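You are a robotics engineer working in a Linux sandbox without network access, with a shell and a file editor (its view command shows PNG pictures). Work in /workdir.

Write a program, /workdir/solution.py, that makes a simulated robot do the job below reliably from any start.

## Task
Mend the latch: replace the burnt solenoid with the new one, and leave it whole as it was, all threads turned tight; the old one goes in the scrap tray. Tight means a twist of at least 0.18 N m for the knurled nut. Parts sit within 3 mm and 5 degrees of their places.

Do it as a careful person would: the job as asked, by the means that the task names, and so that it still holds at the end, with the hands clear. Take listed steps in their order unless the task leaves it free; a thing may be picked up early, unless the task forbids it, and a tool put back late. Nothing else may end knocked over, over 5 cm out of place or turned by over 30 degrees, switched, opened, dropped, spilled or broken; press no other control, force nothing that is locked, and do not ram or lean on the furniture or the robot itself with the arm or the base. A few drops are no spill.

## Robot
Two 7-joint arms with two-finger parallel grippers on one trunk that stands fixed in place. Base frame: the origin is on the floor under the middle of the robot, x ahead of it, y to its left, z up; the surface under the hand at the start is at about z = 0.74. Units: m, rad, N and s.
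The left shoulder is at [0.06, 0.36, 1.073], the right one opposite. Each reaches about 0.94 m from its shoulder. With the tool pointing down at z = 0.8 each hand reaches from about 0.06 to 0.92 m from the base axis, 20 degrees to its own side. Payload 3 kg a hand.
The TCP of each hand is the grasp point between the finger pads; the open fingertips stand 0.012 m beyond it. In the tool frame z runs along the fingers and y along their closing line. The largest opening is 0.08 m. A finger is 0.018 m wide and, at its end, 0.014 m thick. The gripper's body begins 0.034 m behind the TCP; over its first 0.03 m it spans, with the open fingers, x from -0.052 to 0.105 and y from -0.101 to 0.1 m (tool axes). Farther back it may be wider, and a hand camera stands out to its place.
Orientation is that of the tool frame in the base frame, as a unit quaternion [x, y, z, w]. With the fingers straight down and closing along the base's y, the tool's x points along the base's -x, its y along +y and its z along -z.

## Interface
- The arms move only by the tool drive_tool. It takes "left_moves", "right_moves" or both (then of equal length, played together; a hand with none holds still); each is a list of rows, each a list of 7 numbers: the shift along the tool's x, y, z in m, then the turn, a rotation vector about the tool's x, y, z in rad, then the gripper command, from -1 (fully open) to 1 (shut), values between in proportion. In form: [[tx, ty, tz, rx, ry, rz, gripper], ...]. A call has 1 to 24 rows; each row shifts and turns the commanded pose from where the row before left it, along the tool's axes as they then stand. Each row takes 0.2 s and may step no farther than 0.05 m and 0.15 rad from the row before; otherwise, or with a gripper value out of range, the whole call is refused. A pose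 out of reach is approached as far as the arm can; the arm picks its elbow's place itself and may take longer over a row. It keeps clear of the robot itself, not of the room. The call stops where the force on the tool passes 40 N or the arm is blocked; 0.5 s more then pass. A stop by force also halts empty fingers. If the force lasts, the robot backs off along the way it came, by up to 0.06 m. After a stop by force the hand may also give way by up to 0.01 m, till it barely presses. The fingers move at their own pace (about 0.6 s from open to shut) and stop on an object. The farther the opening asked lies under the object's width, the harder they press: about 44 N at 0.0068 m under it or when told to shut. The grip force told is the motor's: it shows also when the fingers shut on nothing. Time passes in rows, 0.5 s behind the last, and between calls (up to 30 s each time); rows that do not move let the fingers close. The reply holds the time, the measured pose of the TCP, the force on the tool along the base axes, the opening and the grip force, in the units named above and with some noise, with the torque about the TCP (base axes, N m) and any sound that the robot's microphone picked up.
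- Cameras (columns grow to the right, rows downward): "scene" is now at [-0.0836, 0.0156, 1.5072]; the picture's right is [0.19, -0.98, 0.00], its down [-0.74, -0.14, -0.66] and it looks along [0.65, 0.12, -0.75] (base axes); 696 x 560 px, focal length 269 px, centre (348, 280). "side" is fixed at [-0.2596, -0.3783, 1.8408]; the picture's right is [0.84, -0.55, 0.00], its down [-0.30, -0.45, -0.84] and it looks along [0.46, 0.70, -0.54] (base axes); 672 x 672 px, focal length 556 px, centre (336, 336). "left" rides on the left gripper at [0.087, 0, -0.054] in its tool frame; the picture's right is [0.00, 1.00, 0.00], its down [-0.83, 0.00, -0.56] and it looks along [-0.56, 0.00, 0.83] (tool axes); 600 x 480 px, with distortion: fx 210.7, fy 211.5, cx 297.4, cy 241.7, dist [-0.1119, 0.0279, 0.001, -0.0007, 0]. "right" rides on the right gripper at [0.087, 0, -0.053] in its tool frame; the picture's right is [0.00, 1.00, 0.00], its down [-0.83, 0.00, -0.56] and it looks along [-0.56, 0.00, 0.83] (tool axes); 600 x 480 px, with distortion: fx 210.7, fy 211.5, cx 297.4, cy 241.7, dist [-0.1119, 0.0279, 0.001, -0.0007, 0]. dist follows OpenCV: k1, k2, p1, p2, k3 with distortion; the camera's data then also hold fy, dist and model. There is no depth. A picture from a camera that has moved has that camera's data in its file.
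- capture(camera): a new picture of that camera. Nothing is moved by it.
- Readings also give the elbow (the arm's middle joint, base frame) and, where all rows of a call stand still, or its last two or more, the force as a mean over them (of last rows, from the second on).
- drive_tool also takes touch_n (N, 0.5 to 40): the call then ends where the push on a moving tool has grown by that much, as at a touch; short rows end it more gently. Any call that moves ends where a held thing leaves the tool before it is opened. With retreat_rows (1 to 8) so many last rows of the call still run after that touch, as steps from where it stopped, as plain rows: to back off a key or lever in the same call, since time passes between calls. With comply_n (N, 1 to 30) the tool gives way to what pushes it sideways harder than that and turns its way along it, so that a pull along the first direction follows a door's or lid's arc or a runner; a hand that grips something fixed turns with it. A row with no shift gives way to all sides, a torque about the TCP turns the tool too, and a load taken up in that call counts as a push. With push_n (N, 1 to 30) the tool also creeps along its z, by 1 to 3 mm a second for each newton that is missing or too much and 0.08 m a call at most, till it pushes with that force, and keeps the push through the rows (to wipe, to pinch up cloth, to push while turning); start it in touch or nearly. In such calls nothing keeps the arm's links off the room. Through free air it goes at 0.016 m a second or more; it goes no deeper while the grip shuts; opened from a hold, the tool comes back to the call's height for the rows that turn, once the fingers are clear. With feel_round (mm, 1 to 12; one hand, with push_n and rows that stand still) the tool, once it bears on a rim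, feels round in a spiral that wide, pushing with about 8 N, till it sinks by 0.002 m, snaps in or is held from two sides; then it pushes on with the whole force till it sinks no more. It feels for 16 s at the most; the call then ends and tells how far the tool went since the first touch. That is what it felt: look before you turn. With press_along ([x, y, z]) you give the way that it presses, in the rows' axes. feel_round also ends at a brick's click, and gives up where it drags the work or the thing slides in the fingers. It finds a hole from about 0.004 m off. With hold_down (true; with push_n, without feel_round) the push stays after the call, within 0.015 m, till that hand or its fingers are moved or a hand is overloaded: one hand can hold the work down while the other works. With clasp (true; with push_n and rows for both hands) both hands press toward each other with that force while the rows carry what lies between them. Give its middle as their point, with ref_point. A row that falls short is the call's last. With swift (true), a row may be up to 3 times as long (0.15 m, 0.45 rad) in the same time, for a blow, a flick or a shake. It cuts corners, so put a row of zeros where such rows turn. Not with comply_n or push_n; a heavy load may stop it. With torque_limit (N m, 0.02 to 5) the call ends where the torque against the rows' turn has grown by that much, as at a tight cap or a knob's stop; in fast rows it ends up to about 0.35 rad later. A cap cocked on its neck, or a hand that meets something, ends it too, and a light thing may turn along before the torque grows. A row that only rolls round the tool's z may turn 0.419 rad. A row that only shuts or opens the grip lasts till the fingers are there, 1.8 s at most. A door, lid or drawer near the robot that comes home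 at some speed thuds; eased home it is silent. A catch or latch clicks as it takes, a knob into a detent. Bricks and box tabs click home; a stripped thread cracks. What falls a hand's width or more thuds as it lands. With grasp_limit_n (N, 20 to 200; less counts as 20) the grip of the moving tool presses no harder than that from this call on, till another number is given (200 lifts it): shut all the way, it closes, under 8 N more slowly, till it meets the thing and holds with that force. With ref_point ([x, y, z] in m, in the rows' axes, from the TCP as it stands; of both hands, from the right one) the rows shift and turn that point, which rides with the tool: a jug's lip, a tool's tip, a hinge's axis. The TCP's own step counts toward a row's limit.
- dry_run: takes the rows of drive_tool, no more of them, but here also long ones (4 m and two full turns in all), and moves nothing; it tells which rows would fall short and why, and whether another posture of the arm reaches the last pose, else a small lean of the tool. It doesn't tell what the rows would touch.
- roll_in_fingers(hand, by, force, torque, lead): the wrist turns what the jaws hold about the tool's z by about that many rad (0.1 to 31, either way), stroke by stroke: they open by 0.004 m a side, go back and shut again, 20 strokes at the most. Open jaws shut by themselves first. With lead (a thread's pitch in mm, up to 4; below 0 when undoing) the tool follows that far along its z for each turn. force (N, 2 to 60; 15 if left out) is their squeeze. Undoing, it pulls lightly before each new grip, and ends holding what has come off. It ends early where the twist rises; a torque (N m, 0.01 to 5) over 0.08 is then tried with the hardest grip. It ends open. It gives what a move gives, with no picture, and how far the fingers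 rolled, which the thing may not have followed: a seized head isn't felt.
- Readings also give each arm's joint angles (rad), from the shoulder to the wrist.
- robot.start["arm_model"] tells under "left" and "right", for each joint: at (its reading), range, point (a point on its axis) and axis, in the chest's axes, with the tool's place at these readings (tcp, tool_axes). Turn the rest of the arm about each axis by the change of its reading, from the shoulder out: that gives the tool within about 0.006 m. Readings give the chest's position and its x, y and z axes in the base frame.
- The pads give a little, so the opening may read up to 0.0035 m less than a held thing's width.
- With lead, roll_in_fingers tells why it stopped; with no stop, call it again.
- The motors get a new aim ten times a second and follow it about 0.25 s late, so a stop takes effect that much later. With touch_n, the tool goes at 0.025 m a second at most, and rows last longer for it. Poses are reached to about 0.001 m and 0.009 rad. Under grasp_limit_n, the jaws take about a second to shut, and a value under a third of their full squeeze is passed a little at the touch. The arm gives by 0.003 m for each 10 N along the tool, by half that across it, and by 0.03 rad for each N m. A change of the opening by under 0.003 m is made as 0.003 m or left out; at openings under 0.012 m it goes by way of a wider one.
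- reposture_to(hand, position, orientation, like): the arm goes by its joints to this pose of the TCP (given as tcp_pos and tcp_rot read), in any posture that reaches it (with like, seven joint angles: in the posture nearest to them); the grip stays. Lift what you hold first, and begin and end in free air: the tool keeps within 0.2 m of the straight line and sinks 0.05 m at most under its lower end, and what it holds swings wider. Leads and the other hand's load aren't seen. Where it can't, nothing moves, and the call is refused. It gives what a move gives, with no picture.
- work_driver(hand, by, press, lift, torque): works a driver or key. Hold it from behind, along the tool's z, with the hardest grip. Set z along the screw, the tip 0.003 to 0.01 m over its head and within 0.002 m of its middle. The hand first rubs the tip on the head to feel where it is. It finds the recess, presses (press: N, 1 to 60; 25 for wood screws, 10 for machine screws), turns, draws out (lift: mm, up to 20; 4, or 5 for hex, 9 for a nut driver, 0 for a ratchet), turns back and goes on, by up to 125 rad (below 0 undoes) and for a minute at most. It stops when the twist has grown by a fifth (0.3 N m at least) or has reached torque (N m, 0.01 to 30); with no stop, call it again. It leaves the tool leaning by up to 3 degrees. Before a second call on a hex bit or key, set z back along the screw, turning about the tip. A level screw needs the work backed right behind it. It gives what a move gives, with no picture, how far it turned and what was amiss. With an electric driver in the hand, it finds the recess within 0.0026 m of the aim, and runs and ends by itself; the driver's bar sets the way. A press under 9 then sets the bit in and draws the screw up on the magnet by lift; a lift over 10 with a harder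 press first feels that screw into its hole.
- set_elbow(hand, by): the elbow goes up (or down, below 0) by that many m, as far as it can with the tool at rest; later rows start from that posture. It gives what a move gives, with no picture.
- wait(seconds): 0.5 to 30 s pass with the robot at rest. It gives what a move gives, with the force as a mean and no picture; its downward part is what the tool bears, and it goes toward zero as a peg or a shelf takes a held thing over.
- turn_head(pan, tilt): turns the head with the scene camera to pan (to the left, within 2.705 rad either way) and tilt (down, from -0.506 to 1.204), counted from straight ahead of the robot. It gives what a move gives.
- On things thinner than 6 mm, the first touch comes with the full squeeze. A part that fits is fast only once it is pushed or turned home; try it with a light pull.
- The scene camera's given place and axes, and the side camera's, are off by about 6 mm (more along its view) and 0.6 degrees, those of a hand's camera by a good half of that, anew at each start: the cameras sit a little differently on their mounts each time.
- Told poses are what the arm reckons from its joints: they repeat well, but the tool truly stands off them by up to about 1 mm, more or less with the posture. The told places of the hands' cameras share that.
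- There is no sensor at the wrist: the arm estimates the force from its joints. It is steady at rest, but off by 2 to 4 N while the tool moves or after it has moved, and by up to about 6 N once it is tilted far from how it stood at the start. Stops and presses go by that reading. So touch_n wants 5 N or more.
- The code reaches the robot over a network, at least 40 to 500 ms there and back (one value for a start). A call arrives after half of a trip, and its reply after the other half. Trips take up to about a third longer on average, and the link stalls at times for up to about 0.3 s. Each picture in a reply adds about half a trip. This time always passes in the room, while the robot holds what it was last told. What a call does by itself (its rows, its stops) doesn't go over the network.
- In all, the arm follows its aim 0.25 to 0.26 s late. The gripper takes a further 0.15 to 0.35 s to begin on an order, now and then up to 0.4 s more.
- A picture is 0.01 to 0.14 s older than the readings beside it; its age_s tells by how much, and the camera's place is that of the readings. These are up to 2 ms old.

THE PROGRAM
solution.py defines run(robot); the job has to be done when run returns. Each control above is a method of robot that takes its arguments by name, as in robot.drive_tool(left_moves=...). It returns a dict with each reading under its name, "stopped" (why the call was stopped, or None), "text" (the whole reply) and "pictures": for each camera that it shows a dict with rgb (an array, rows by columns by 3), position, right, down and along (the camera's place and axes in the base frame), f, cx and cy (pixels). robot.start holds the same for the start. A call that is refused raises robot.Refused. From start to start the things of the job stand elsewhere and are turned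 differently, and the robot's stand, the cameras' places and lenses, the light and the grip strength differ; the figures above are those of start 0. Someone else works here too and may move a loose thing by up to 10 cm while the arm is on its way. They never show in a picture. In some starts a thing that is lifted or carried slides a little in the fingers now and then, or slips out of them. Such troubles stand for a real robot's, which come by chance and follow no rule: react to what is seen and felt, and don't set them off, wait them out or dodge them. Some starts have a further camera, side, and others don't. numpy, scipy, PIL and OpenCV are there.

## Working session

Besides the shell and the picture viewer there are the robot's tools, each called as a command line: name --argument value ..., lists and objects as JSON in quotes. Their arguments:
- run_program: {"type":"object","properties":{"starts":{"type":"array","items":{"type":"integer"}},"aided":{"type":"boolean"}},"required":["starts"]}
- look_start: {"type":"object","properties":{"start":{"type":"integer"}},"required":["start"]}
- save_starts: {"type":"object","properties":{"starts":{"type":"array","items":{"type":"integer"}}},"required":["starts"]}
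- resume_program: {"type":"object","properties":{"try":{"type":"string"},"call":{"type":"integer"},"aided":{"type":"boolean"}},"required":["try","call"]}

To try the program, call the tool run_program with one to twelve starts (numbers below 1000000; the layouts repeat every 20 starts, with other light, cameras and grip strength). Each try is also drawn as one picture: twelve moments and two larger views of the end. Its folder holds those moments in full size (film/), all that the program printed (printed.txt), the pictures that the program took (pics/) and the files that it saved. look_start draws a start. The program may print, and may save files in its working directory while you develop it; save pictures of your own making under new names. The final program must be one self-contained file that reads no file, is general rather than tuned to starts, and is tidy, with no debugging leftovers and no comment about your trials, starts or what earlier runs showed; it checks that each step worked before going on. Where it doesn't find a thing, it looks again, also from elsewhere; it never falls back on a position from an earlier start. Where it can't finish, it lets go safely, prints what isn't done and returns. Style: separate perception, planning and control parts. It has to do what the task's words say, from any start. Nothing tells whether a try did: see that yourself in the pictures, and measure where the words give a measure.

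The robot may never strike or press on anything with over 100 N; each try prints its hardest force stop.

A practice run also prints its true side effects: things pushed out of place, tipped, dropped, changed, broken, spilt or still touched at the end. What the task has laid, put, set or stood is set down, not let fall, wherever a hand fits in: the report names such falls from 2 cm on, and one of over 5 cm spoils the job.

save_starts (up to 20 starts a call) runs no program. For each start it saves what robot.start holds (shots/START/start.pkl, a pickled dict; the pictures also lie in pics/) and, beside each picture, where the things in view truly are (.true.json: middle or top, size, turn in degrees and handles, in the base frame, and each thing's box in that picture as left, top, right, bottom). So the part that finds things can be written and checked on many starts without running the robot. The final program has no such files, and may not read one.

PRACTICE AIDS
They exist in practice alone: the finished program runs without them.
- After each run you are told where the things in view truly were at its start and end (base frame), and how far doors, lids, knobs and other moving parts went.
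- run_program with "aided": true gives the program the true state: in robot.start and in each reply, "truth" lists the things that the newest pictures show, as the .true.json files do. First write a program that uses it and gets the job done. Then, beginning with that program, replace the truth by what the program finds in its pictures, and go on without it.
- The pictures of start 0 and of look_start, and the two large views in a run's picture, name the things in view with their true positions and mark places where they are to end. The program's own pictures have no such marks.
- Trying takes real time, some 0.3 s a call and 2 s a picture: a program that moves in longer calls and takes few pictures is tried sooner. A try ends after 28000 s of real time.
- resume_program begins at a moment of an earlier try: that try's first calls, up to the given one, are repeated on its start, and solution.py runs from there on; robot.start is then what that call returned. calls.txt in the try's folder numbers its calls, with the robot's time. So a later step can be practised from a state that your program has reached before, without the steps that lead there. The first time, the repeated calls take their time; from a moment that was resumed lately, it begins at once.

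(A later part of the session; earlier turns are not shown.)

```bash
cd /workdir; ls runs; grep -vE "^(left|right|chest|head|go|grip)" runs/012_start3/printed.txt | sed 's/ None \[\]//' | cut -c1-200 | paste -sd'|' | cut -c1-5000; grep -E "^(ROLL|TURN|PULL|\(|[0-9])" runs/013_start4/printed.txt | cut -c1-150 | sed -E 's/rot \[[^]]*\]//; s/err.*//'
```

```text
002_start3
003_start3
004_start3
005_start3
006_start3
007_start3
008_start3
009_start3
010_start3
011_start3
012_start14
012_start3
012_start4
loosen|  hand 89.8 nut (-90.0, 0.793) Tz -0.01 37.6|  hand 89.8 nut (-90.0, 0.793) Tz -0.05 38.2|  hand 91.9 nut (-88.0, 0.793) Tz -0.02 38.3|  hand 93.2 nut (-86.0, 0.793) Tz -0.1 38.1|  hand 95.1 nut (-85.0, 0.793) Tz -0.1 38.3|  hand 96.8 nut (-83.0, 0.793) Tz -0.12 38.0|  hand 98.5 nut (-81.0, 0.793) Tz -0.09 38.0|  hand 100.3 nut (-79.0, 0.793) Tz -0.05 37.8|  hand 102.0 nut (-78.0, 0.793) Tz -0.1 37.8|  hand 103.6 nut (-76.0, 0.793) Tz -0.02 37.9|  hand 105.4 nut (-74.0, 0.793) Tz -0.08 37.9|  hand 107.0 nut (-73.0, 0.793) Tz -0.04 38.0|  hand 108.8 nut (-71.0, 0.793) Tz -0.05 37.6|  hand 110.5 nut (-69.0, 0.793) Tz -0.22 37.4|  hand 112.3 nut (-67.0, 0.793) Tz -0.14 38.4|  hand 114.0 nut (-66.0, 0.793) Tz -0.12 37.5|  hand 131.3 nut (-49.0, 0.793) Tz -0.12 38.2|  hand 148.4 nut (-31.0, 0.793) Tz -0.03 38.1|tighten|  hand 131.1 nut (-49.0, 0.793) Tz -0.06 37.9|  hand 128.0 nut (-52.0, 0.793) Tz -0.08 38.0|  hand 124.5 nut (-55.0, 0.793) Tz -0.06 38.0|  hand 121.2 nut (-59.0, 0.793) Tz -0.15 37.8|  hand 117.7 nut (-62.0, 0.793) Tz -0.07 38.2|  hand 114.1 nut (-66.0, 0.793) Tz -0.11 38.2|  hand 110.5 nut (-69.0, 0.793) Tz -0.06 38.1|  hand 107.1 nut (-73.0, 0.793) Tz -0.08 38.2|  hand 103.9 nut (-76.0, 0.793) Tz -0.03 37.8|  hand 100.4 nut (-79.0, 0.793) Tz -0.02 37.6|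  hand 96.8 nut (-83.0, 0.793) Tz -0.07 38.3|  hand 93.4 nut (-86.0, 0.793) Tz 0.01 38.3|  hand 90.2 nut (-90.0, 0.793) Tz 0.06 38.0|  hand 112.8 nut (-67.0, 0.793) Tz -0.04 38.3|  hand 135.7 nut (-44.0, 0.793) Tz 0.03 37.8|  hand 158.8 nut (-21.0, 0.793) Tz -0.11 37.9|ROLL 0.20 t 62.7 p [0.3979, 0.051, 0.8004] rot [ 0.12  0.   67.98] F [-0.2, 1.4, -0.9] T [0.01, 0.06, -0.05] open 0.0394 ff 0.1 err [-0.4  0.   0.9] stop the twist at the wrist rose to the torque aske|1.117 (-98.0, 0.793)|ROLL 0.30 t 75.6 p [0.3981, 0.0513, 0.8005] rot [ 0.   -0.12 55.69] F [0.3, 0.5, -0.7] T [0.04, 0.06, -0.12] open 0.0384 ff 0.0 err [-0.2  0.3  1. ] stop the twist at the wrist rose to the torque aske|0.017 (-109.0, 0.793)|ROLL 0.40 t 88.3 p [0.3986, 0.0515, 0.8007] rot [ 0.12 -0.24 46.77] F [0.1, 0.6, -0.1] T [-0.01, 0.09, -0.11] open 0.0384 ff 0.0 err [0.3 0.5 1.2] stop the twist at the wrist rose to the torque asked |0.035 (-118.0, 0.793)|strip|  hand 87.7 nut (-118.0, 0.793) Tz 0.1 37.6|  hand 85.5 nut (-118.0, 0.793) Tz -0.04 38.4|  hand 83.1 nut (-118.0, 0.793) Tz 0.01 38.1|  hand 80.6 nut (-118.0, 0.793) Tz -0.14 37.6|  hand 78.6 nut (-118.0, 0.793) Tz -0.07 37.7|  hand 76.4 nut (-119.0, 0.793) Tz 0.1 37.7|  hand 74.2 nut (-119.0, 0.793) Tz 0.13 37.7|  hand 72.0 nut (-120.0, 0.793) Tz 0.12 38.1|  hand 69.9 nut (-122.0, 0.793) Tz 0.15 37.9|  hand 67.6 nut (-123.0, 0.793) Tz 0.29 37.8|  hand 65.1 nut (-124.0, 0.793) Tz 0.36 38.3|  hand 62.9 nut (-124.0, 0.793) Tz 0.2 37.6|  hand 60.4 nut (-124.0, 0.793) Tz 0.13 38.3|  hand 58.2 nut (-125.0, 0.793) Tz 0.02 38.5|  hand 55.8 nut (-125.0, 0.793) Tz 0.19 37.7|  hand 53.6 nut (-125.0, 0.793) Tz 0.18 38.2|  hand 50.9 nut (-125.0, 0.793) Tz -0.07 37.6|  hand 48.8 nut (-125.0, 0.793) Tz -0.02 38.1|  hand 46.2 nut (-125.0, 0.793) Tz -0.21 37.7|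  hand 43.9 nut (-125.0, 0.793) Tz -0.03 37.9|  hand 41.8 nut (-125.0, 0.793) Tz 0.12 37.8|  hand 40.0 nut (-125.0, 0.793) Tz 0.25 38.4|  hand 37.4 nut (-125.0, 0.793) Tz 0.19 37.4|  hand 35.6 nut (-126.0, 0.793) Tz 0.36 37.6|  hand 33.2 nut (-126.0, 0.793) Tz 0.19 38.2|s: [0.723, 0.452, 0.145, 2.267, -0.154, 0.428, 0.412]grep: runs/013_start4/printed.txt: No such file or directory
```

```bash
cd /workdir; ls; ls runs shots shots/0 shots/0/pics; cat lib0.py; cat fit0.py; cat ba0.py; cat mont.py
```

```text
ba0.py
body.py
fit0.py
lib0.py
mont.py
pics
runs
shots
solution.py
start0
tmp
runs:
002_start3
003_start3
004_start3
005_start3
006_start3
007_start3
008_start3
009_start3
010_start3
011_start3
012_start14
012_start3
012_start4

shots:
0
1
10
11
12
13
14
15
16
17
18
19
2
3
4
5
6
7
8
9

shots/0:
pics
start.pkl

shots/0/pics:
000_left.json
000_left.png
000_left.true.json
000_right.json
000_right.png
000_right.true.json
000_scene.json
000_scene.png
000_scene.true.json
000_side.json
000_side.png
000_side.true.json
import numpy as np, cv2, pickle
from scipy.spatial.transform import Rotation as Rot
DOWN=np.array([[-1.,0,0],[0,1,0],[0,0,-1]])
def down(yaw=0.,pitch=0.):
    return Rot.from_euler('z',yaw).as_matrix()@DOWN@Rot.from_euler('y',pitch).as_matrix()
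class Arm:
    def __init__(s,robot,side):
        s.r=robot;s.side=side;s.last=robot.start;s.g=-1.;s.cp=s.p;s.cR=s.R
        if robot.start[side+'_finger_force']>5: s.g=1.
    @property
    def p(s): return np.array(s.last[s.side+'_tcp_pos'])
    @property
    def R(s): return Rot.from_quat(s.last[s.side+'_tcp_rot']).as_matrix()
    def show(s,tag=''):
        l=s.last;d=s.side
        print(tag,'t',l['t'],'p',l[d+'_tcp_pos'],'rot',np.round(np.degrees(Rot.from_matrix(s.R@DOWN.T).as_rotvec()),2),'F',l[d+'_ft_force'],'T',l[d+'_ft_torque'],'open',l[d+'_opening'],'ff',l[d+'_finger_force'],'err',np.round((s.p-s.cp)*1000,1),'stop',(l['stopped'] or '')[:90])
    @property
    def yaw(s):
        R=s.R;y=np.arctan2(-R[0,1],R[1,1]);q7=s.last[s.side+'_joint angles'][6];sg=1 if s.side=='left' else -1
        g=np.arctan2(s.p[1]-sg*0.36,s.p[0]-0.06)+sg*q7
        return y+2*np.pi*np.round((g-y)/(2*np.pi))
    def rows(s,p,R,step=0.04,turn=0.14,yaw=None):
        p0,R0=s.cp,s.cR
        rv=Rot.from_matrix(R0.T@R).as_rotvec()
        if yaw is not None:
            y0=np.arctan2(-R0[0,1],R0[1,1]);y0+=2*np.pi*np.round((s.yaw-y0)/2/np.pi); T0=Rot.from_euler('z',-y0).as_matrix()@R0; T1=Rot.from_euler('z',-yaw).as_matrix()@R
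            tv=Rot.from_matrix(T0.T@T1).as_rotvec()
            n=int(max(1,np.ceil(np.linalg.norm(p-p0)/step),np.ceil((abs(yaw-y0)+np.linalg.norm(tv))/turn)))
            Rs=[Rot.from_euler('z',y0+(yaw-y0)*i/n).as_matrix()@T0@Rot.from_rotvec(tv*i/n).as_matrix() for i in range(n+1)]
            return [[float(v) for v in [*(Rs[i].T@(p-p0)/n),*Rot.from_matrix(Rs[i].T@Rs[i+1]).as_rotvec(),s.g]] for i in range(n)]
        n=int(max(1,np.ceil(np.linalg.norm(p-p0)/step),np.ceil(np.linalg.norm(rv)/turn)))
        out=[]
        for i in range(n):
            Ri=R0@Rot.from_rotvec(rv*i/n).as_matrix()
            out.append([*(Ri.T@(p-p0)/n),*(rv/n),s.g])
        return [[float(v) for v in r] for r in out]
    def drive(s,rows,**k):
        s.last=s.r.drive_tool(**{s.side+'_moves':rows},**k);return s.last
    def go(s,p,R=None,step=0.04,tag='go',pitch=0,**k):
        R=s.cR if R is None else R
        yaw=None
        if np.isscalar(R): yaw=np.radians(R);R=down(yaw,pitch)
        rows=s.rows(np.array(p,float),R,step,yaw=yaw)
        for i in range(0,len(rows),24):
            s.drive(rows[i:i+24],**k)
            if s.last['stopped']: break
        s.cp=np.array(p,float);s.cR=R
        if s.last['stopped'] and 'as much as was asked' in s.last['stopped']: s.cp[2]=s.p[2]
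        elif s.last['stopped'] or np.linalg.norm(s.p-s.cp)>0.004: s.cp,s.cR=s.p,s.R
        s.show(tag+' '+str(np.round(p,4)))
    def grip(s,w,**k):
        s.g=float(np.clip(1-2*w/0.08,-1,1))
        s.drive([[0,0,0,0,0,0,s.g]],**k);s.show('grip %.4f'%w)
    def snap(s,name,cam=None):
        cam=cam or s.side
        r=s.r.capture(camera=cam)
        pic=dict(r['pictures'][cam]);pic['tcp']=s.p;pic['R']=s.R;pic['truth']=r.get('truth')
        pickle.dump(pic,open(name+'.pkl','wb'));cv2.imwrite(name+'.png',pic['rgb'][:,:,::-1])
        return r
def truth(r,name):
    t=r['truth']
    if isinstance(t,dict): t=t.get('things',t)
    return [x for x in t if x['name']==name and 'centre' in x][0]

def brief(r):
    print('  truth',[(t['name'],t.get('centre'),t.get('size'),t.get('yaw'),t.get('tilt')) for t in r['truth'] if 'centre' in t and t['name'] not in ('leaflet','orange t-shirt','scrap tray')])
def extra(robot,l): print({k:v for k,v in l.items() if k not in robot.start and k not in('truth','pictures')})
import numpy as np, cv2, pickle
from scipy.spatial.transform import Rotation as Rot
from scipy.optimize import least_squares
from scipy import ndimage as ndi
class V:
        p=pickle.load(open(path,'rb')) if isinstance(path,str) else path
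        s.d=p;s.name=path if isinstance(path,str) else ''
        s.rgb=p['rgb'];s.pos=np.array(p['position']);s.R=Rot.from_matrix(np.c_[p['right'],p['down'],p['along']]).as_matrix()
        s.f=np.array([p['f'],p.get('fy',p['f'])]);s.c=np.array([p['cx'],p['cy']]);s.k=np.array(p.get('dist',np.zeros(5)))
        s.gray=s.rgb.astype(np.float32).mean(2)
    def cam(s,P,m): 
        return ((P-s.pos)@s.R-m[:3])@Rot.from_rotvec(m[3:6]).as_matrix()
    def proj(s,P,m):
        q=s.cam(P,m);x=q[...,0]/q[...,2];y=q[...,1]/q[...,2];r=x*x+y*y;k=s.k
        g=1+k[0]*r+k[1]*r*r+k[4]*r**3
        return np.stack([x*g+2*k[2]*x*y+k[3]*(r+2*x*x),y*g+k[2]*(r+2*y*y)+2*k[3]*x*y],-1)*s.f+s.c
def ortho(v,m,c,z,hx,hy,res=0.0002):
    xs=np.arange(-hx,hx,res);ys=np.arange(-hy,hy,res)
    X,Y=np.meshgrid(xs,ys,indexing='ij')
    uv=v.proj(np.stack([X+c[0],Y+c[1],X*0+z],-1),m).astype(np.float32)
    im=cv2.remap(v.rgb,uv[...,0],uv[...,1],cv2.INTER_CUBIC)
    im=(255*(im/255.)**0.7).astype(np.uint8)[:,:,::-1].copy()
    for a in np.arange(-0.12,0.121,0.01):
        i=int(round((a+hx)/res));j=int(round((a+hy)/res))
        cv2.line(im,(0,i),(8,i),(0,255,255),1);cv2.line(im,(j,0),(j,8),(0,255,255),1)
        for b in np.arange(-0.12,0.121,0.01):
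            cv2.circle(im,(int(round((b+hy)/res)),i),1,(0,255,255),-1)
    return im
from fit0 import *
import sys
def box(hx,hy,z0,z1,cx=0,cy=0,r=0):
    if r==0: return np.array([[cx+a*hx,cy+b*hy,z] for a in(-1,1) for b in(-1,1) for z in(z0,z1)])
    k=r*0.586;out=[]
    for a in(-1,1):
        for b in(-1,1):
            for z,c in((z0,-1),(z1,1)):
                out+=[[cx+a*hx,cy+b*(hy-k),z-c*k],[cx+a*(hx-k),cy+b*hy,z-c*k],[cx+a*(hx-k),cy+b*(hy-k),z]]
    return np.array(out)
def hull(v,P,m):
    q=v.cam(P,m);xy=(q[:,:2]/np.maximum(q[:,2:],1e-3)).astype(np.float32)
    return cv2.convexHull(xy,returnPoints=False)[:,0]
def grip_mask(v):
    M=np.zeros(v.gray.shape,np.uint8);M[300:]=1;return M
def match(v,P,m,cue,L,step=0.003,occ=None):
    h=hull(v,P,m);I=[];J=[];T=[]
    for i,j in zip(h,np.roll(h,-1)):
        l=np.linalg.norm(P[i]-P[j]);n=int((l-0.003)/step)
        if n<1: continue
        t=(np.arange(n)+.5)/n*(l-0.003)/l+0.0015/l
        I+=[i]*n;J+=[j]*n;T+=list(t)
    I,J,T=np.array(I,int),np.array(J,int),np.array(T)[:,None]
    X=P[I]*(1-T)+P[J]*T;q=v.cam(X,m);uv=v.proj(X,m);d=v.proj(X+(P[J]-P[I])*1e-3,m)-uv;d/=np.linalg.norm(d,axis=1)[:,None]
    n=np.c_[d[:,1],-d[:,0]]
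    ok=(q[:,2]>0.01)&(np.hypot(q[:,0],q[:,1])<1.7*q[:,2])&(uv[:,0]>10)&(uv[:,0]<590)&(uv[:,1]>10)&(uv[:,1]<298)
    if occ is not None:
        for O in occ:
            qq=v.cam(O,m);hh=cv2.convexHull((qq[:,:2]/np.maximum(qq[:,2:],1e-3)*211).astype(np.float32))
            ok&=np.array([cv2.pointPolygonTest(hh,(float(a[0]/a[2]*211),float(a[1]/a[2]*211)),True)<-5 for a in q])
    I,J,T,uv,n,d=[a[ok] for a in(I,J,T,uv,n,d)]
    s=np.arange(-L-2,L+2.01,0.25)
    prof=0
    for o in(-1.5,-.5,.5,1.5):
        g=uv[:,None]+s[None,:,None]*n[:,None]+o*d[:,None]
        prof=prof+ndi.map_coordinates(cue,[g[...,1],g[...,0]],order=1,mode='nearest')/4
    G=-ndi.gaussian_filter1d(prof,3,axis=1,order=1,mode='nearest')*4
    k=np.argmax(G[:,8:-8],1)+8;r=np.arange(len(k));a,b,c=G[r,k-1],G[r,k],G[r,k+1]
    off=s[k]+0.25*np.clip(0.5*(a-c)/np.minimum(a-2*b+c,-1e-9),-1,1)
    ok=(b>2)&(b>=a)&(b>=c)
    return [a[ok] for a in(I,J,T,uv+off[:,None]*n,n)]
def green(v):
    r=v.rgb.astype(np.float32);return r[...,1]-(r[...,0]+r[...,2])/2
if __name__=='__main__':
    op=[f'runs/008_start3/e{i}.pkl' for i in range(1,10)]+[f'runs/006_start3/in{i}.pkl' for i in range(1,7)]
    views=[V(p) for p in op]
    names=['x','y','z','yaw','mx','my','mz','px','py']
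    x0=np.r_[0.398,0.051,0,0,0.04,0.1,0.750,0.03,0.09,np.zeros(6),np.zeros(3*len(views))]
    def bodies(x):
        R=Rot.from_euler('z',x[3]).as_matrix()
        return [b@R.T+x[:3] for b in [box(x[4],x[5],0.74,x[6],r=0.0012),box(x[7],x[8],x[6],0.753)]]
    x=x0.copy()
    for L in(10,6,3,2,2):
        B=bodies(x);M=[]
        for i,v in enumerate(views):
            sh=x[15+3*i:18+3*i]
            M.append([match(v,B[0]+sh,x[9:15],-v.gray,L),match(v,B[1]+sh,x[9:15],v.gray,L)])
        def res(x,split=False):
            B=bodies(x);o=[]
            for i,v in enumerate(views):
                for b,(I,J,T,uv,n) in zip(B,M[i]):
                    o.append(((v.proj(b[I]*(1-T)+b[J]*T+x[15+3*i:18+3*i],x[9:15])-uv)*n).sum(1))
            if split: return o
            r=np.concatenate(o);r=np.sign(r)*np.sqrt(2*0.16*(np.sqrt(1+r*r/0.16)-1))
            return np.concatenate([r,x[15:]/0.0004*1.0,x[2:3]*1e5])
        x=least_squares(res,x,x_scale=1e-3).x
        print(L,np.round(x[:9],5),np.round(x[9:12]*1000,2),np.round(np.degrees(x[12:15]),3),np.median(abs(res(x))))
    o=res(x,True)
    for i,v in enumerate(views): print(v.name,np.round(x[15+3*i:18+3*i]*1000,2),[(len(a),round(float(np.median(a)),2),round(float(np.median(abs(a))),2)) for a in o[2*i:2*i+2]])
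    np.save('tmp/x3.npy',x)
import sys,cv2,numpy as np
# usage: mont.py dir cols scale x0,y0,x1,y1 gain names...
d,cols,sc,box,gam=sys.argv[1],int(sys.argv[2]),float(sys.argv[3]),[int(v) for v in sys.argv[4].split(',')],float(sys.argv[5])
ims=[]
for n in sys.argv[6:]:
    im=cv2.imread(f'{d}/{n}.png')[box[1]:box[3],box[0]:box[2]]
    im=(255*(im/255.)**gam).astype(np.uint8)
    im=cv2.resize(im,None,fx=sc,fy=sc,interpolation=cv2.INTER_CUBIC);cv2.putText(im,n[-24:],(4,16),0,0.5,(0,255,255),1);ims.append(im)
while len(ims)%cols: ims.append(ims[0]*0)
cv2.imwrite('/workdir/tmp/a.png',np.vstack([np.hstack(ims[i:i+cols]) for i in range(0,len(ims),cols)]))
```

View /workdir/start0/pics/000_scene.png

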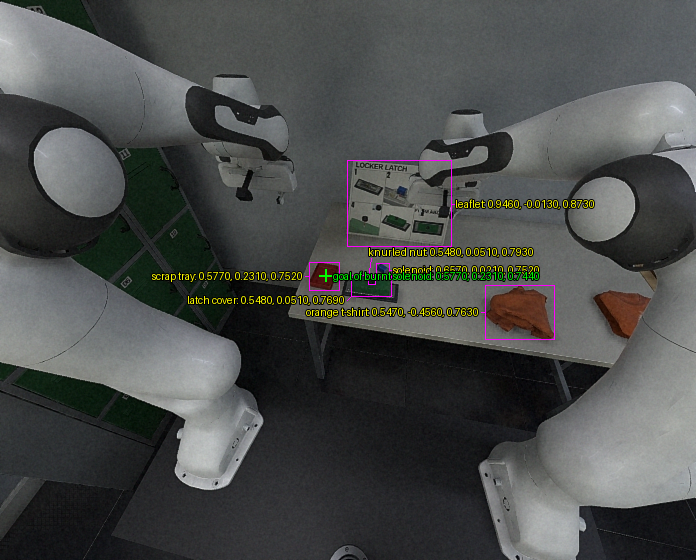

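```bash
cd /workdir; python3 - <<'E'
import json,pickle,numpy as np
for s in range(20):
    d=pickle.load(open(f'shots/{s}/start.pkl','rb'))
    T={}
    for c in ('scene','left','right','side'):
        try: t=json.load(open(f'shots/{s}/pics/000_{c}.true.json'))
        except: continue
        if isinstance(t,dict): t=t.get('things',t)
        for x in t:
            if 'centre' in x: T.setdefault(x['name'],x)
    f=lambda n:(np.round(T[n]['centre'][:2],3).tolist(),T[n].get('yaw')) if n in T else None
    print(s,list(d['pictures']),'L',f('latch cover'),'S',f('solenoid'),'T',f('scrap tray'),'leaf',f('leaflet'),np.round(d['left_tcp_pos'],2),np.round(d['right_tcp_pos'],2),d['head pan, tilt'],round(d['pictures']['scene']['f']))
print(T.keys()); print(T['leaflet']); print([k for k in d])
E
python3 mont.py runs/010_start3 4 0.7 0,0,600,480 0.8 n830 n790 n764 n1 c830 c800 c764 c0 k830 k790 k754 k1; cp tmp/a.png tmp/b.png; python3 mont.py runs/008_start3 4 0.7 0,0,600,480 0.8 o0 o1 o2 o3 o4 o5 e1 e2 e3 e4 e5 e6
```

```text
0 ['scene', 'right', 'left', 'side'] L ([0.548, 0.051], -90.0) S ([0.657, 0.021], -125.0) T ([0.577, 0.231], -4.0) leaf ([0.946, -0.013], -91.0) [0.55 0.38 1.09] [ 0.68 -0.13  1.01] [0.192, 0.853] 269
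1 ['scene', 'right', 'left', 'side'] L ([0.398, -0.099], -90.0) S ([0.485, -0.136], 149.0) T ([0.302, -0.103], -80.0) leaf None [0.41 0.04 1.08] [ 0.38 -0.37  1.09] [-0.028, 1.031] 321
2 ['scene', 'right', 'left', 'side'] L ([0.398, 0.051], -90.0) S ([0.468, -0.105], 164.0) T ([0.377, 0.203], 14.0) leaf ([0.678, -0.055], -71.0) [0.62 0.29 1.01] [ 0.59 -0.18  1.05] [0.183, 0.983] 325
3 ['scene', 'right', 'left', 'side'] L ([0.398, 0.051], -90.0) S ([0.387, -0.186], 102.0) T ([0.522, 0.1], 23.0) leaf ([0.804, 0.018], -95.0) [0.48 0.22 1.06] [ 0.57 -0.2   1.06] [0.145, 0.878] 305
4 ['scene', 'right', 'left', 'side'] L ([0.498, 0.001], -90.0) S ([0.595, -0.215], -165.0) T ([0.508, 0.16], -6.0) leaf ([0.774, 0.021], -80.0) [0.66 0.19 1.  ] [ 0.47 -0.22  1.04] [-0.017, 0.888] 360
5 ['scene', 'right', 'left', 'side'] L ([0.398, -0.049], -90.0) S ([0.408, -0.209], 124.0) T ([0.429, 0.112], 18.0) leaf ([0.77, -0.099], -74.0) [0.61 0.12 1.05] [ 0.59 -0.32  1.07] [-0.096, 0.979] 322
6 ['scene', 'right', 'left', 'side'] L ([0.448, -0.049], -90.0) S ([0.374, -0.065], -28.0) T ([0.434, 0.143], -14.0) leaf ([0.848, -0.118], -98.0) [0.67 0.17 1.09] [ 0.62 -0.24  1.04] [0.012, 0.962] 328
7 ['scene', 'right', 'left', 'side'] L ([0.498, 0.101], -90.0) S ([0.598, -0.005], -117.0) T ([0.532, 0.273], 1.0) leaf ([0.839, 0.02], -79.0) [0.52 0.33 1.03] [ 0.6  -0.18  1.08] [0.295, 0.895] 332
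8 ['scene', 'right', 'left', 'side'] L ([0.398, -0.049], -90.0) S ([0.38, -0.258], 87.0) T ([0.403, 0.142], 5.0) leaf ([0.749, -0.074], -73.0) [0.65 0.2  1.09] [ 0.48 -0.26  1.01] [-0.195, 1.175] 349
9 ['scene', 'right', 'left', 'side'] L ([0.498, 0.001], -90.0) S ([0.578, 0.034], 26.0) T ([0.477, 0.168], -14.0) leaf ([0.781, -0.051], -106.0) [0.49 0.3  1.03] [ 0.59 -0.16  1.09] [0.223, 0.93] 341
10 ['scene', 'right', 'left', 'side'] L ([0.398, 0.001], -90.0) S ([0.489, -0.016], 37.0) T ([0.415, 0.189], -13.0) leaf ([0.747, -0.114], -82.0) [0.53 0.33 1.1 ] [ 0.5  -0.13  1.04] [0.0, 0.986] 286
11 ['scene', 'right', 'left', 'side'] L ([0.398, 0.001], -90.0) S ([0.33, -0.002], 58.0) T ([0.343, 0.176], -32.0) leaf ([0.667, -0.017], -74.0) [0.58 0.26 1.01] [ 0.6  -0.17  1.01] [-0.023, 1.042] 263
12 ['scene', 'right', 'left', 'side'] L ([0.398, 0.001], -90.0) S ([0.341, -0.153], -22.0) T ([0.473, 0.152], -32.0) leaf ([0.765, -0.059], -79.0) [0.51 0.18 1.04] [ 0.54 -0.26  1.06] [-0.075, 0.981] 320
13 ['scene', 'right', 'left', 'side'] L ([0.498, 0.051], -90.0) S ([0.462, -0.207], 60.0) T ([0.507, 0.24], -4.0) leaf ([0.841, 0.061], -82.0) [0.58 0.29 1.07] [ 0.47 -0.22  1.02] [0.072, 0.911] 351
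14 ['scene', 'right', 'left', 'side'] L ([0.548, -0.049], -90.0) S ([0.624, 0.02], 111.0) T ([0.568, 0.135], -20.0) leaf ([0.829, -0.134], -83.0) [0.61 0.19 1.05] [ 0.49 -0.22  1.02] [0.159, 0.871] 292
15 ['scene', 'right', 'left', 'side'] L ([0.448, -0.049], -90.0) S ([0.603, -0.112], -116.0) T ([0.419, 0.121], -31.0) leaf ([0.792, -0.112], -81.0) [0.58 0.19 1.07] [ 0.48 -0.22  1.04] [-0.255, 1.054] 332
16 ['scene', 'right', 'left', 'side'] L ([0.448, 0.001], -90.0) S ([0.443, -0.136], 105.0) T ([0.408, 0.146], -2.0) leaf ([0.766, 0.011], -82.0) [0.55 0.22 1.01] [ 0.54 -0.26  1.08] [-0.271, 1.011] 337
17 ['scene', 'right', 'left', 'side'] L ([0.448, 0.051], -90.0) S ([0.36, 0.056], -108.0) T ([0.5, 0.201], -19.0) leaf ([0.784, -0.059], -74.0) [0.47 0.26 1.08] [ 0.66 -0.21  1.04] [0.213, 0.871] 298
18 ['scene', 'right', 'left', 'side'] L ([0.448, 0.001], -90.0) S ([0.542, 0.041], -81.0) T ([0.413, 0.155], 13.0) leaf ([0.722, -0.031], -104.0) [0.48 0.27 1.01] [ 0.5  -0.23  1.03] [0.215, 0.93] 357
19 ['scene', 'right', 'left', 'side'] L ([0.398, 0.051], -90.0) S ([0.335, -0.211], 121.0) T ([0.327, 0.202], -7.0) leaf ([0.744, 0.063], -75.0) [0.6  0.25 1.02] [ 0.54 -0.17  1.03] [-0.093, 1.042] 277
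dict_keys(['solenoid', 'latch cover', 'knurled nut', 'leaflet', 'scrap tray', 'orange t-shirt'])
{'name': 'leaflet', 'centre': [0.744, 0.063, 0.873], 'size': [0.42, 0.193, 0.265], 'yaw': -75.0, 'tilt': 0, 'foot_top_z': [0.74, 1.005], 'box': [238, 104, 373, 224]}
['stopped', 'text', 't', 'left_tcp_pos', 'left_tcp_rot', 'left_ft_force', 'left_ft_torque', 'left_opening', 'left_finger_force', 'left_joint angles', 'left_elbow', 'right_tcp_pos', 'right_tcp_rot', 'right_ft_force', 'right_ft_torque', 'right_opening', 'right_finger_force', 'right_joint angles', 'right_elbow', 'chest position', 'chest axes', 'head pan, tilt', 'pictures', 'arm_model']
```

View /workdir/tmp/a.png

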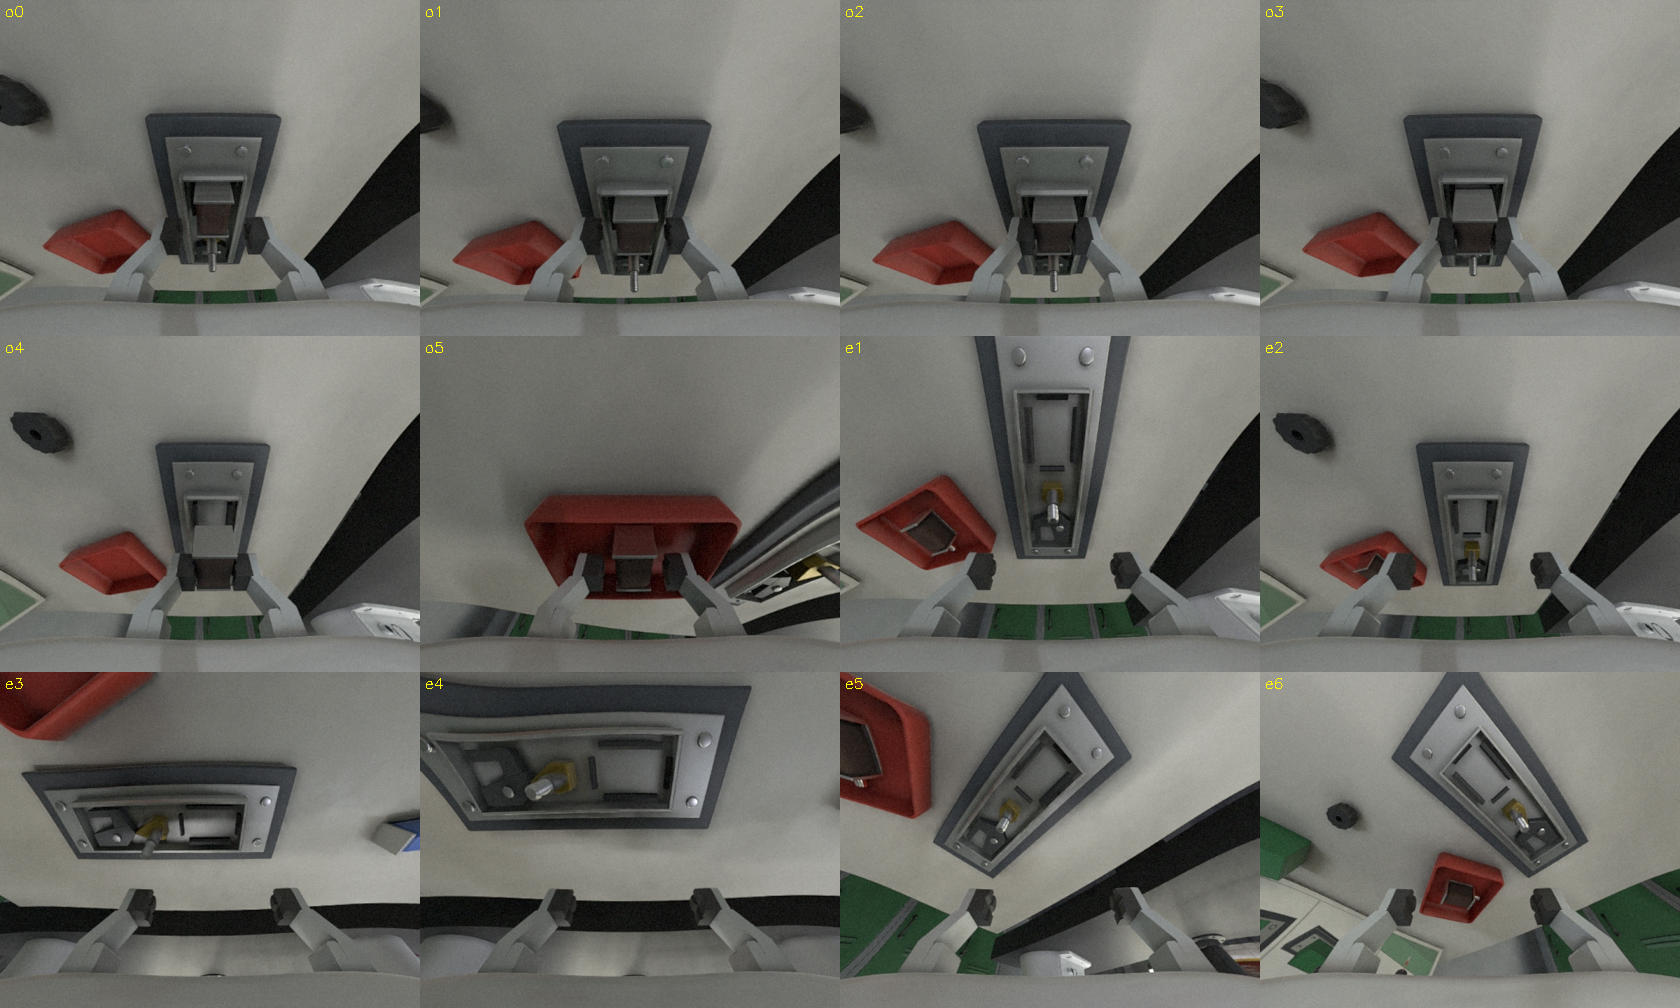

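View /workdir/tmp/b.png

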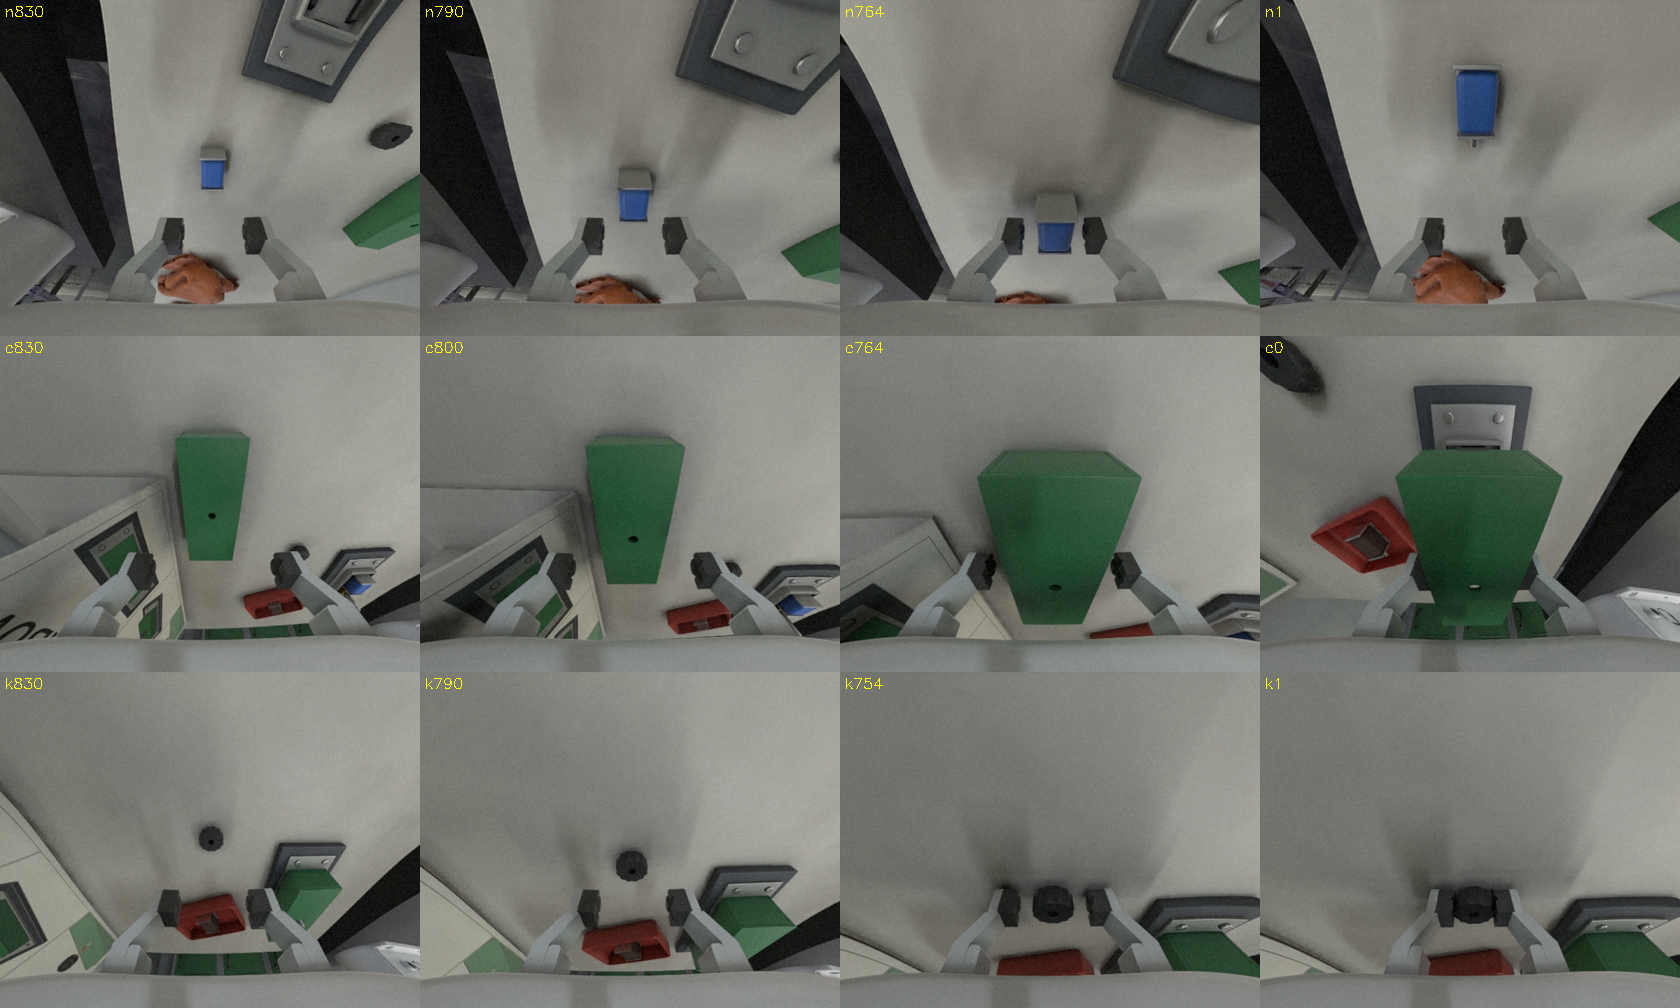

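```bash
cd /workdir; python3 mont.py shots 5 0.55 0,0,696,560 0.8 $(for i in $(seq 0 19); do echo $i/pics/000_scene; done); cp tmp/a.png tmp/b.png; python3 mont.py shots 5 0.6 0,0,600,480 0.8 $(for i in $(seq 0 19); do echo $i/pics/000_right; done); cat shots/3/pics/000_scene.json; python3 -c "
import pickle
d=pickle.load(open('shots/3/start.pkl','rb'));print(d['arm_model']);print(d['text'])"
```

```text
{"position": [-0.0844, 0.0116, 1.5052], "right": [0.145, -0.9894, 0.0], "down": [-0.7616, -0.1116, -0.6383], "along": [0.6316, 0.0925, -0.7698], "f": 305.3, "cx": 348.0, "cy": 280.0, "age_s": 0.084}{'left': {'at': [0.18466, -0.29304, 0.13666, 2.4281, 0.04712, 1.00426, 0.28955], 'range': [[-2.86234, 2.86234], [-1.72788, 1.72788], [-2.86234, 2.86234], [0.10472, 3.03687], [-2.86234, 2.86234], [-0.57596, 3.12414], [-3.64774, 2.07694]], 'point': [[0.06, 0.36, 0.0], [0.06, 0.36, 0.0], [-0.0298, 0.3768, 0.3025], [0.0451, 0.3514, 0.3261], [0.3969, 0.2422, 0.1897], [0.3969, 0.2422, 0.1897], [0.4812, 0.217, 0.0827]], 'axis': [[0.0, 0.0, -1.0], [0.1835, 0.983, 0.0], [0.284, -0.053, -0.9574], [0.31, 0.9499, 0.0393], [-0.8086, 0.2416, 0.5365], [0.286, 0.9582, -0.0005], [-0.0001, 0.0005, 1.0]], 'slides': [False, False, False, False, False, False, False], 'tcp': [0.4812, 0.2169, -0.0173], 'tool_axes': [[-1.0, 0.0005, -0.0001], [0.0005, 1.0, -0.0005], [0.0001, -0.0005, -1.0]]}, 'right': {'at': [0.22148, -0.0185, 0.0733, 2.12145, 0.00175, 1.03865, 0.29391], 'range': [[-2.86234, 2.86234], [-1.72788, 1.72788], [-2.86234, 2.86234], [0.10472, 3.03687], [-2.86234, 2.86234], [-0.57596, 3.12414], [-3.64774, 2.07694]], 'point': [[0.06, -0.36, 0.0], [0.06, -0.36, 0.0], [0.0543, -0.3613, 0.3159], [0.1332, -0.3373, 0.3175], [0.4899, -0.2291, 0.1937], [0.4899, -0.2291, 0.1937], [0.5741, -0.2036, 0.0867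]], 'axis': [[0.0, 0.0, 1.0], [-0.2197, 0.9756, 0.0], [-0.018, -0.0041, 0.9998], [-0.2906, 0.9568, -0.0014], [0.8247, 0.2498, -0.5075], [-0.2898, 0.9571, 0.0001], [-0.0002, 0.0001, -1.0]], 'slides': [False, False, False, False, False, False, False], 'tcp': [0.5741, -0.2036, -0.0133], 'tool_axes': [[-1.0, -0.0002, 0.0002], [-0.0002, 1.0, 0.0001], [-0.0002, 0.0001, -1.0]]}}
t: 0.0
left_tcp_pos: [0.4811, 0.2174, 1.0557]
left_tcp_rot: [0.0, 1.0, 0.0, 0.0]
left_ft_force: [0.0, 0.0, 0.0]
left_ft_torque: [0.0, 0.0, 0.0]
left_opening: 0.08
left_finger_force: 0.1
left_joint angles: [0.185, -0.293, 0.136, 2.428, 0.047, 1.004, 0.29]
left_elbow: [0.0451, 0.351, 1.3989]
right_tcp_pos: [0.5742, -0.2033, 1.0596]
right_tcp_rot: [0.0, 1.0, 0.0, 0.0]
right_ft_force: [0.0, 0.0, 0.0]
right_ft_torque: [0.0, 0.0, 0.0]
right_opening: 0.08
right_finger_force: 0.0
right_joint angles: [0.222, -0.019, 0.073, 2.122, 0.002, 1.038, 0.293]
right_elbow: [0.1332, -0.337, 1.3902]
chest position: [0.0001, -0.0001, 1.0729]
chest axes: [[1.0, 0.0004, 0.0], [-0.0004, 1.0, 0.0], [0.0, 0.0, 1.0]]
head pan, tilt: [0.145, 0.878]
```

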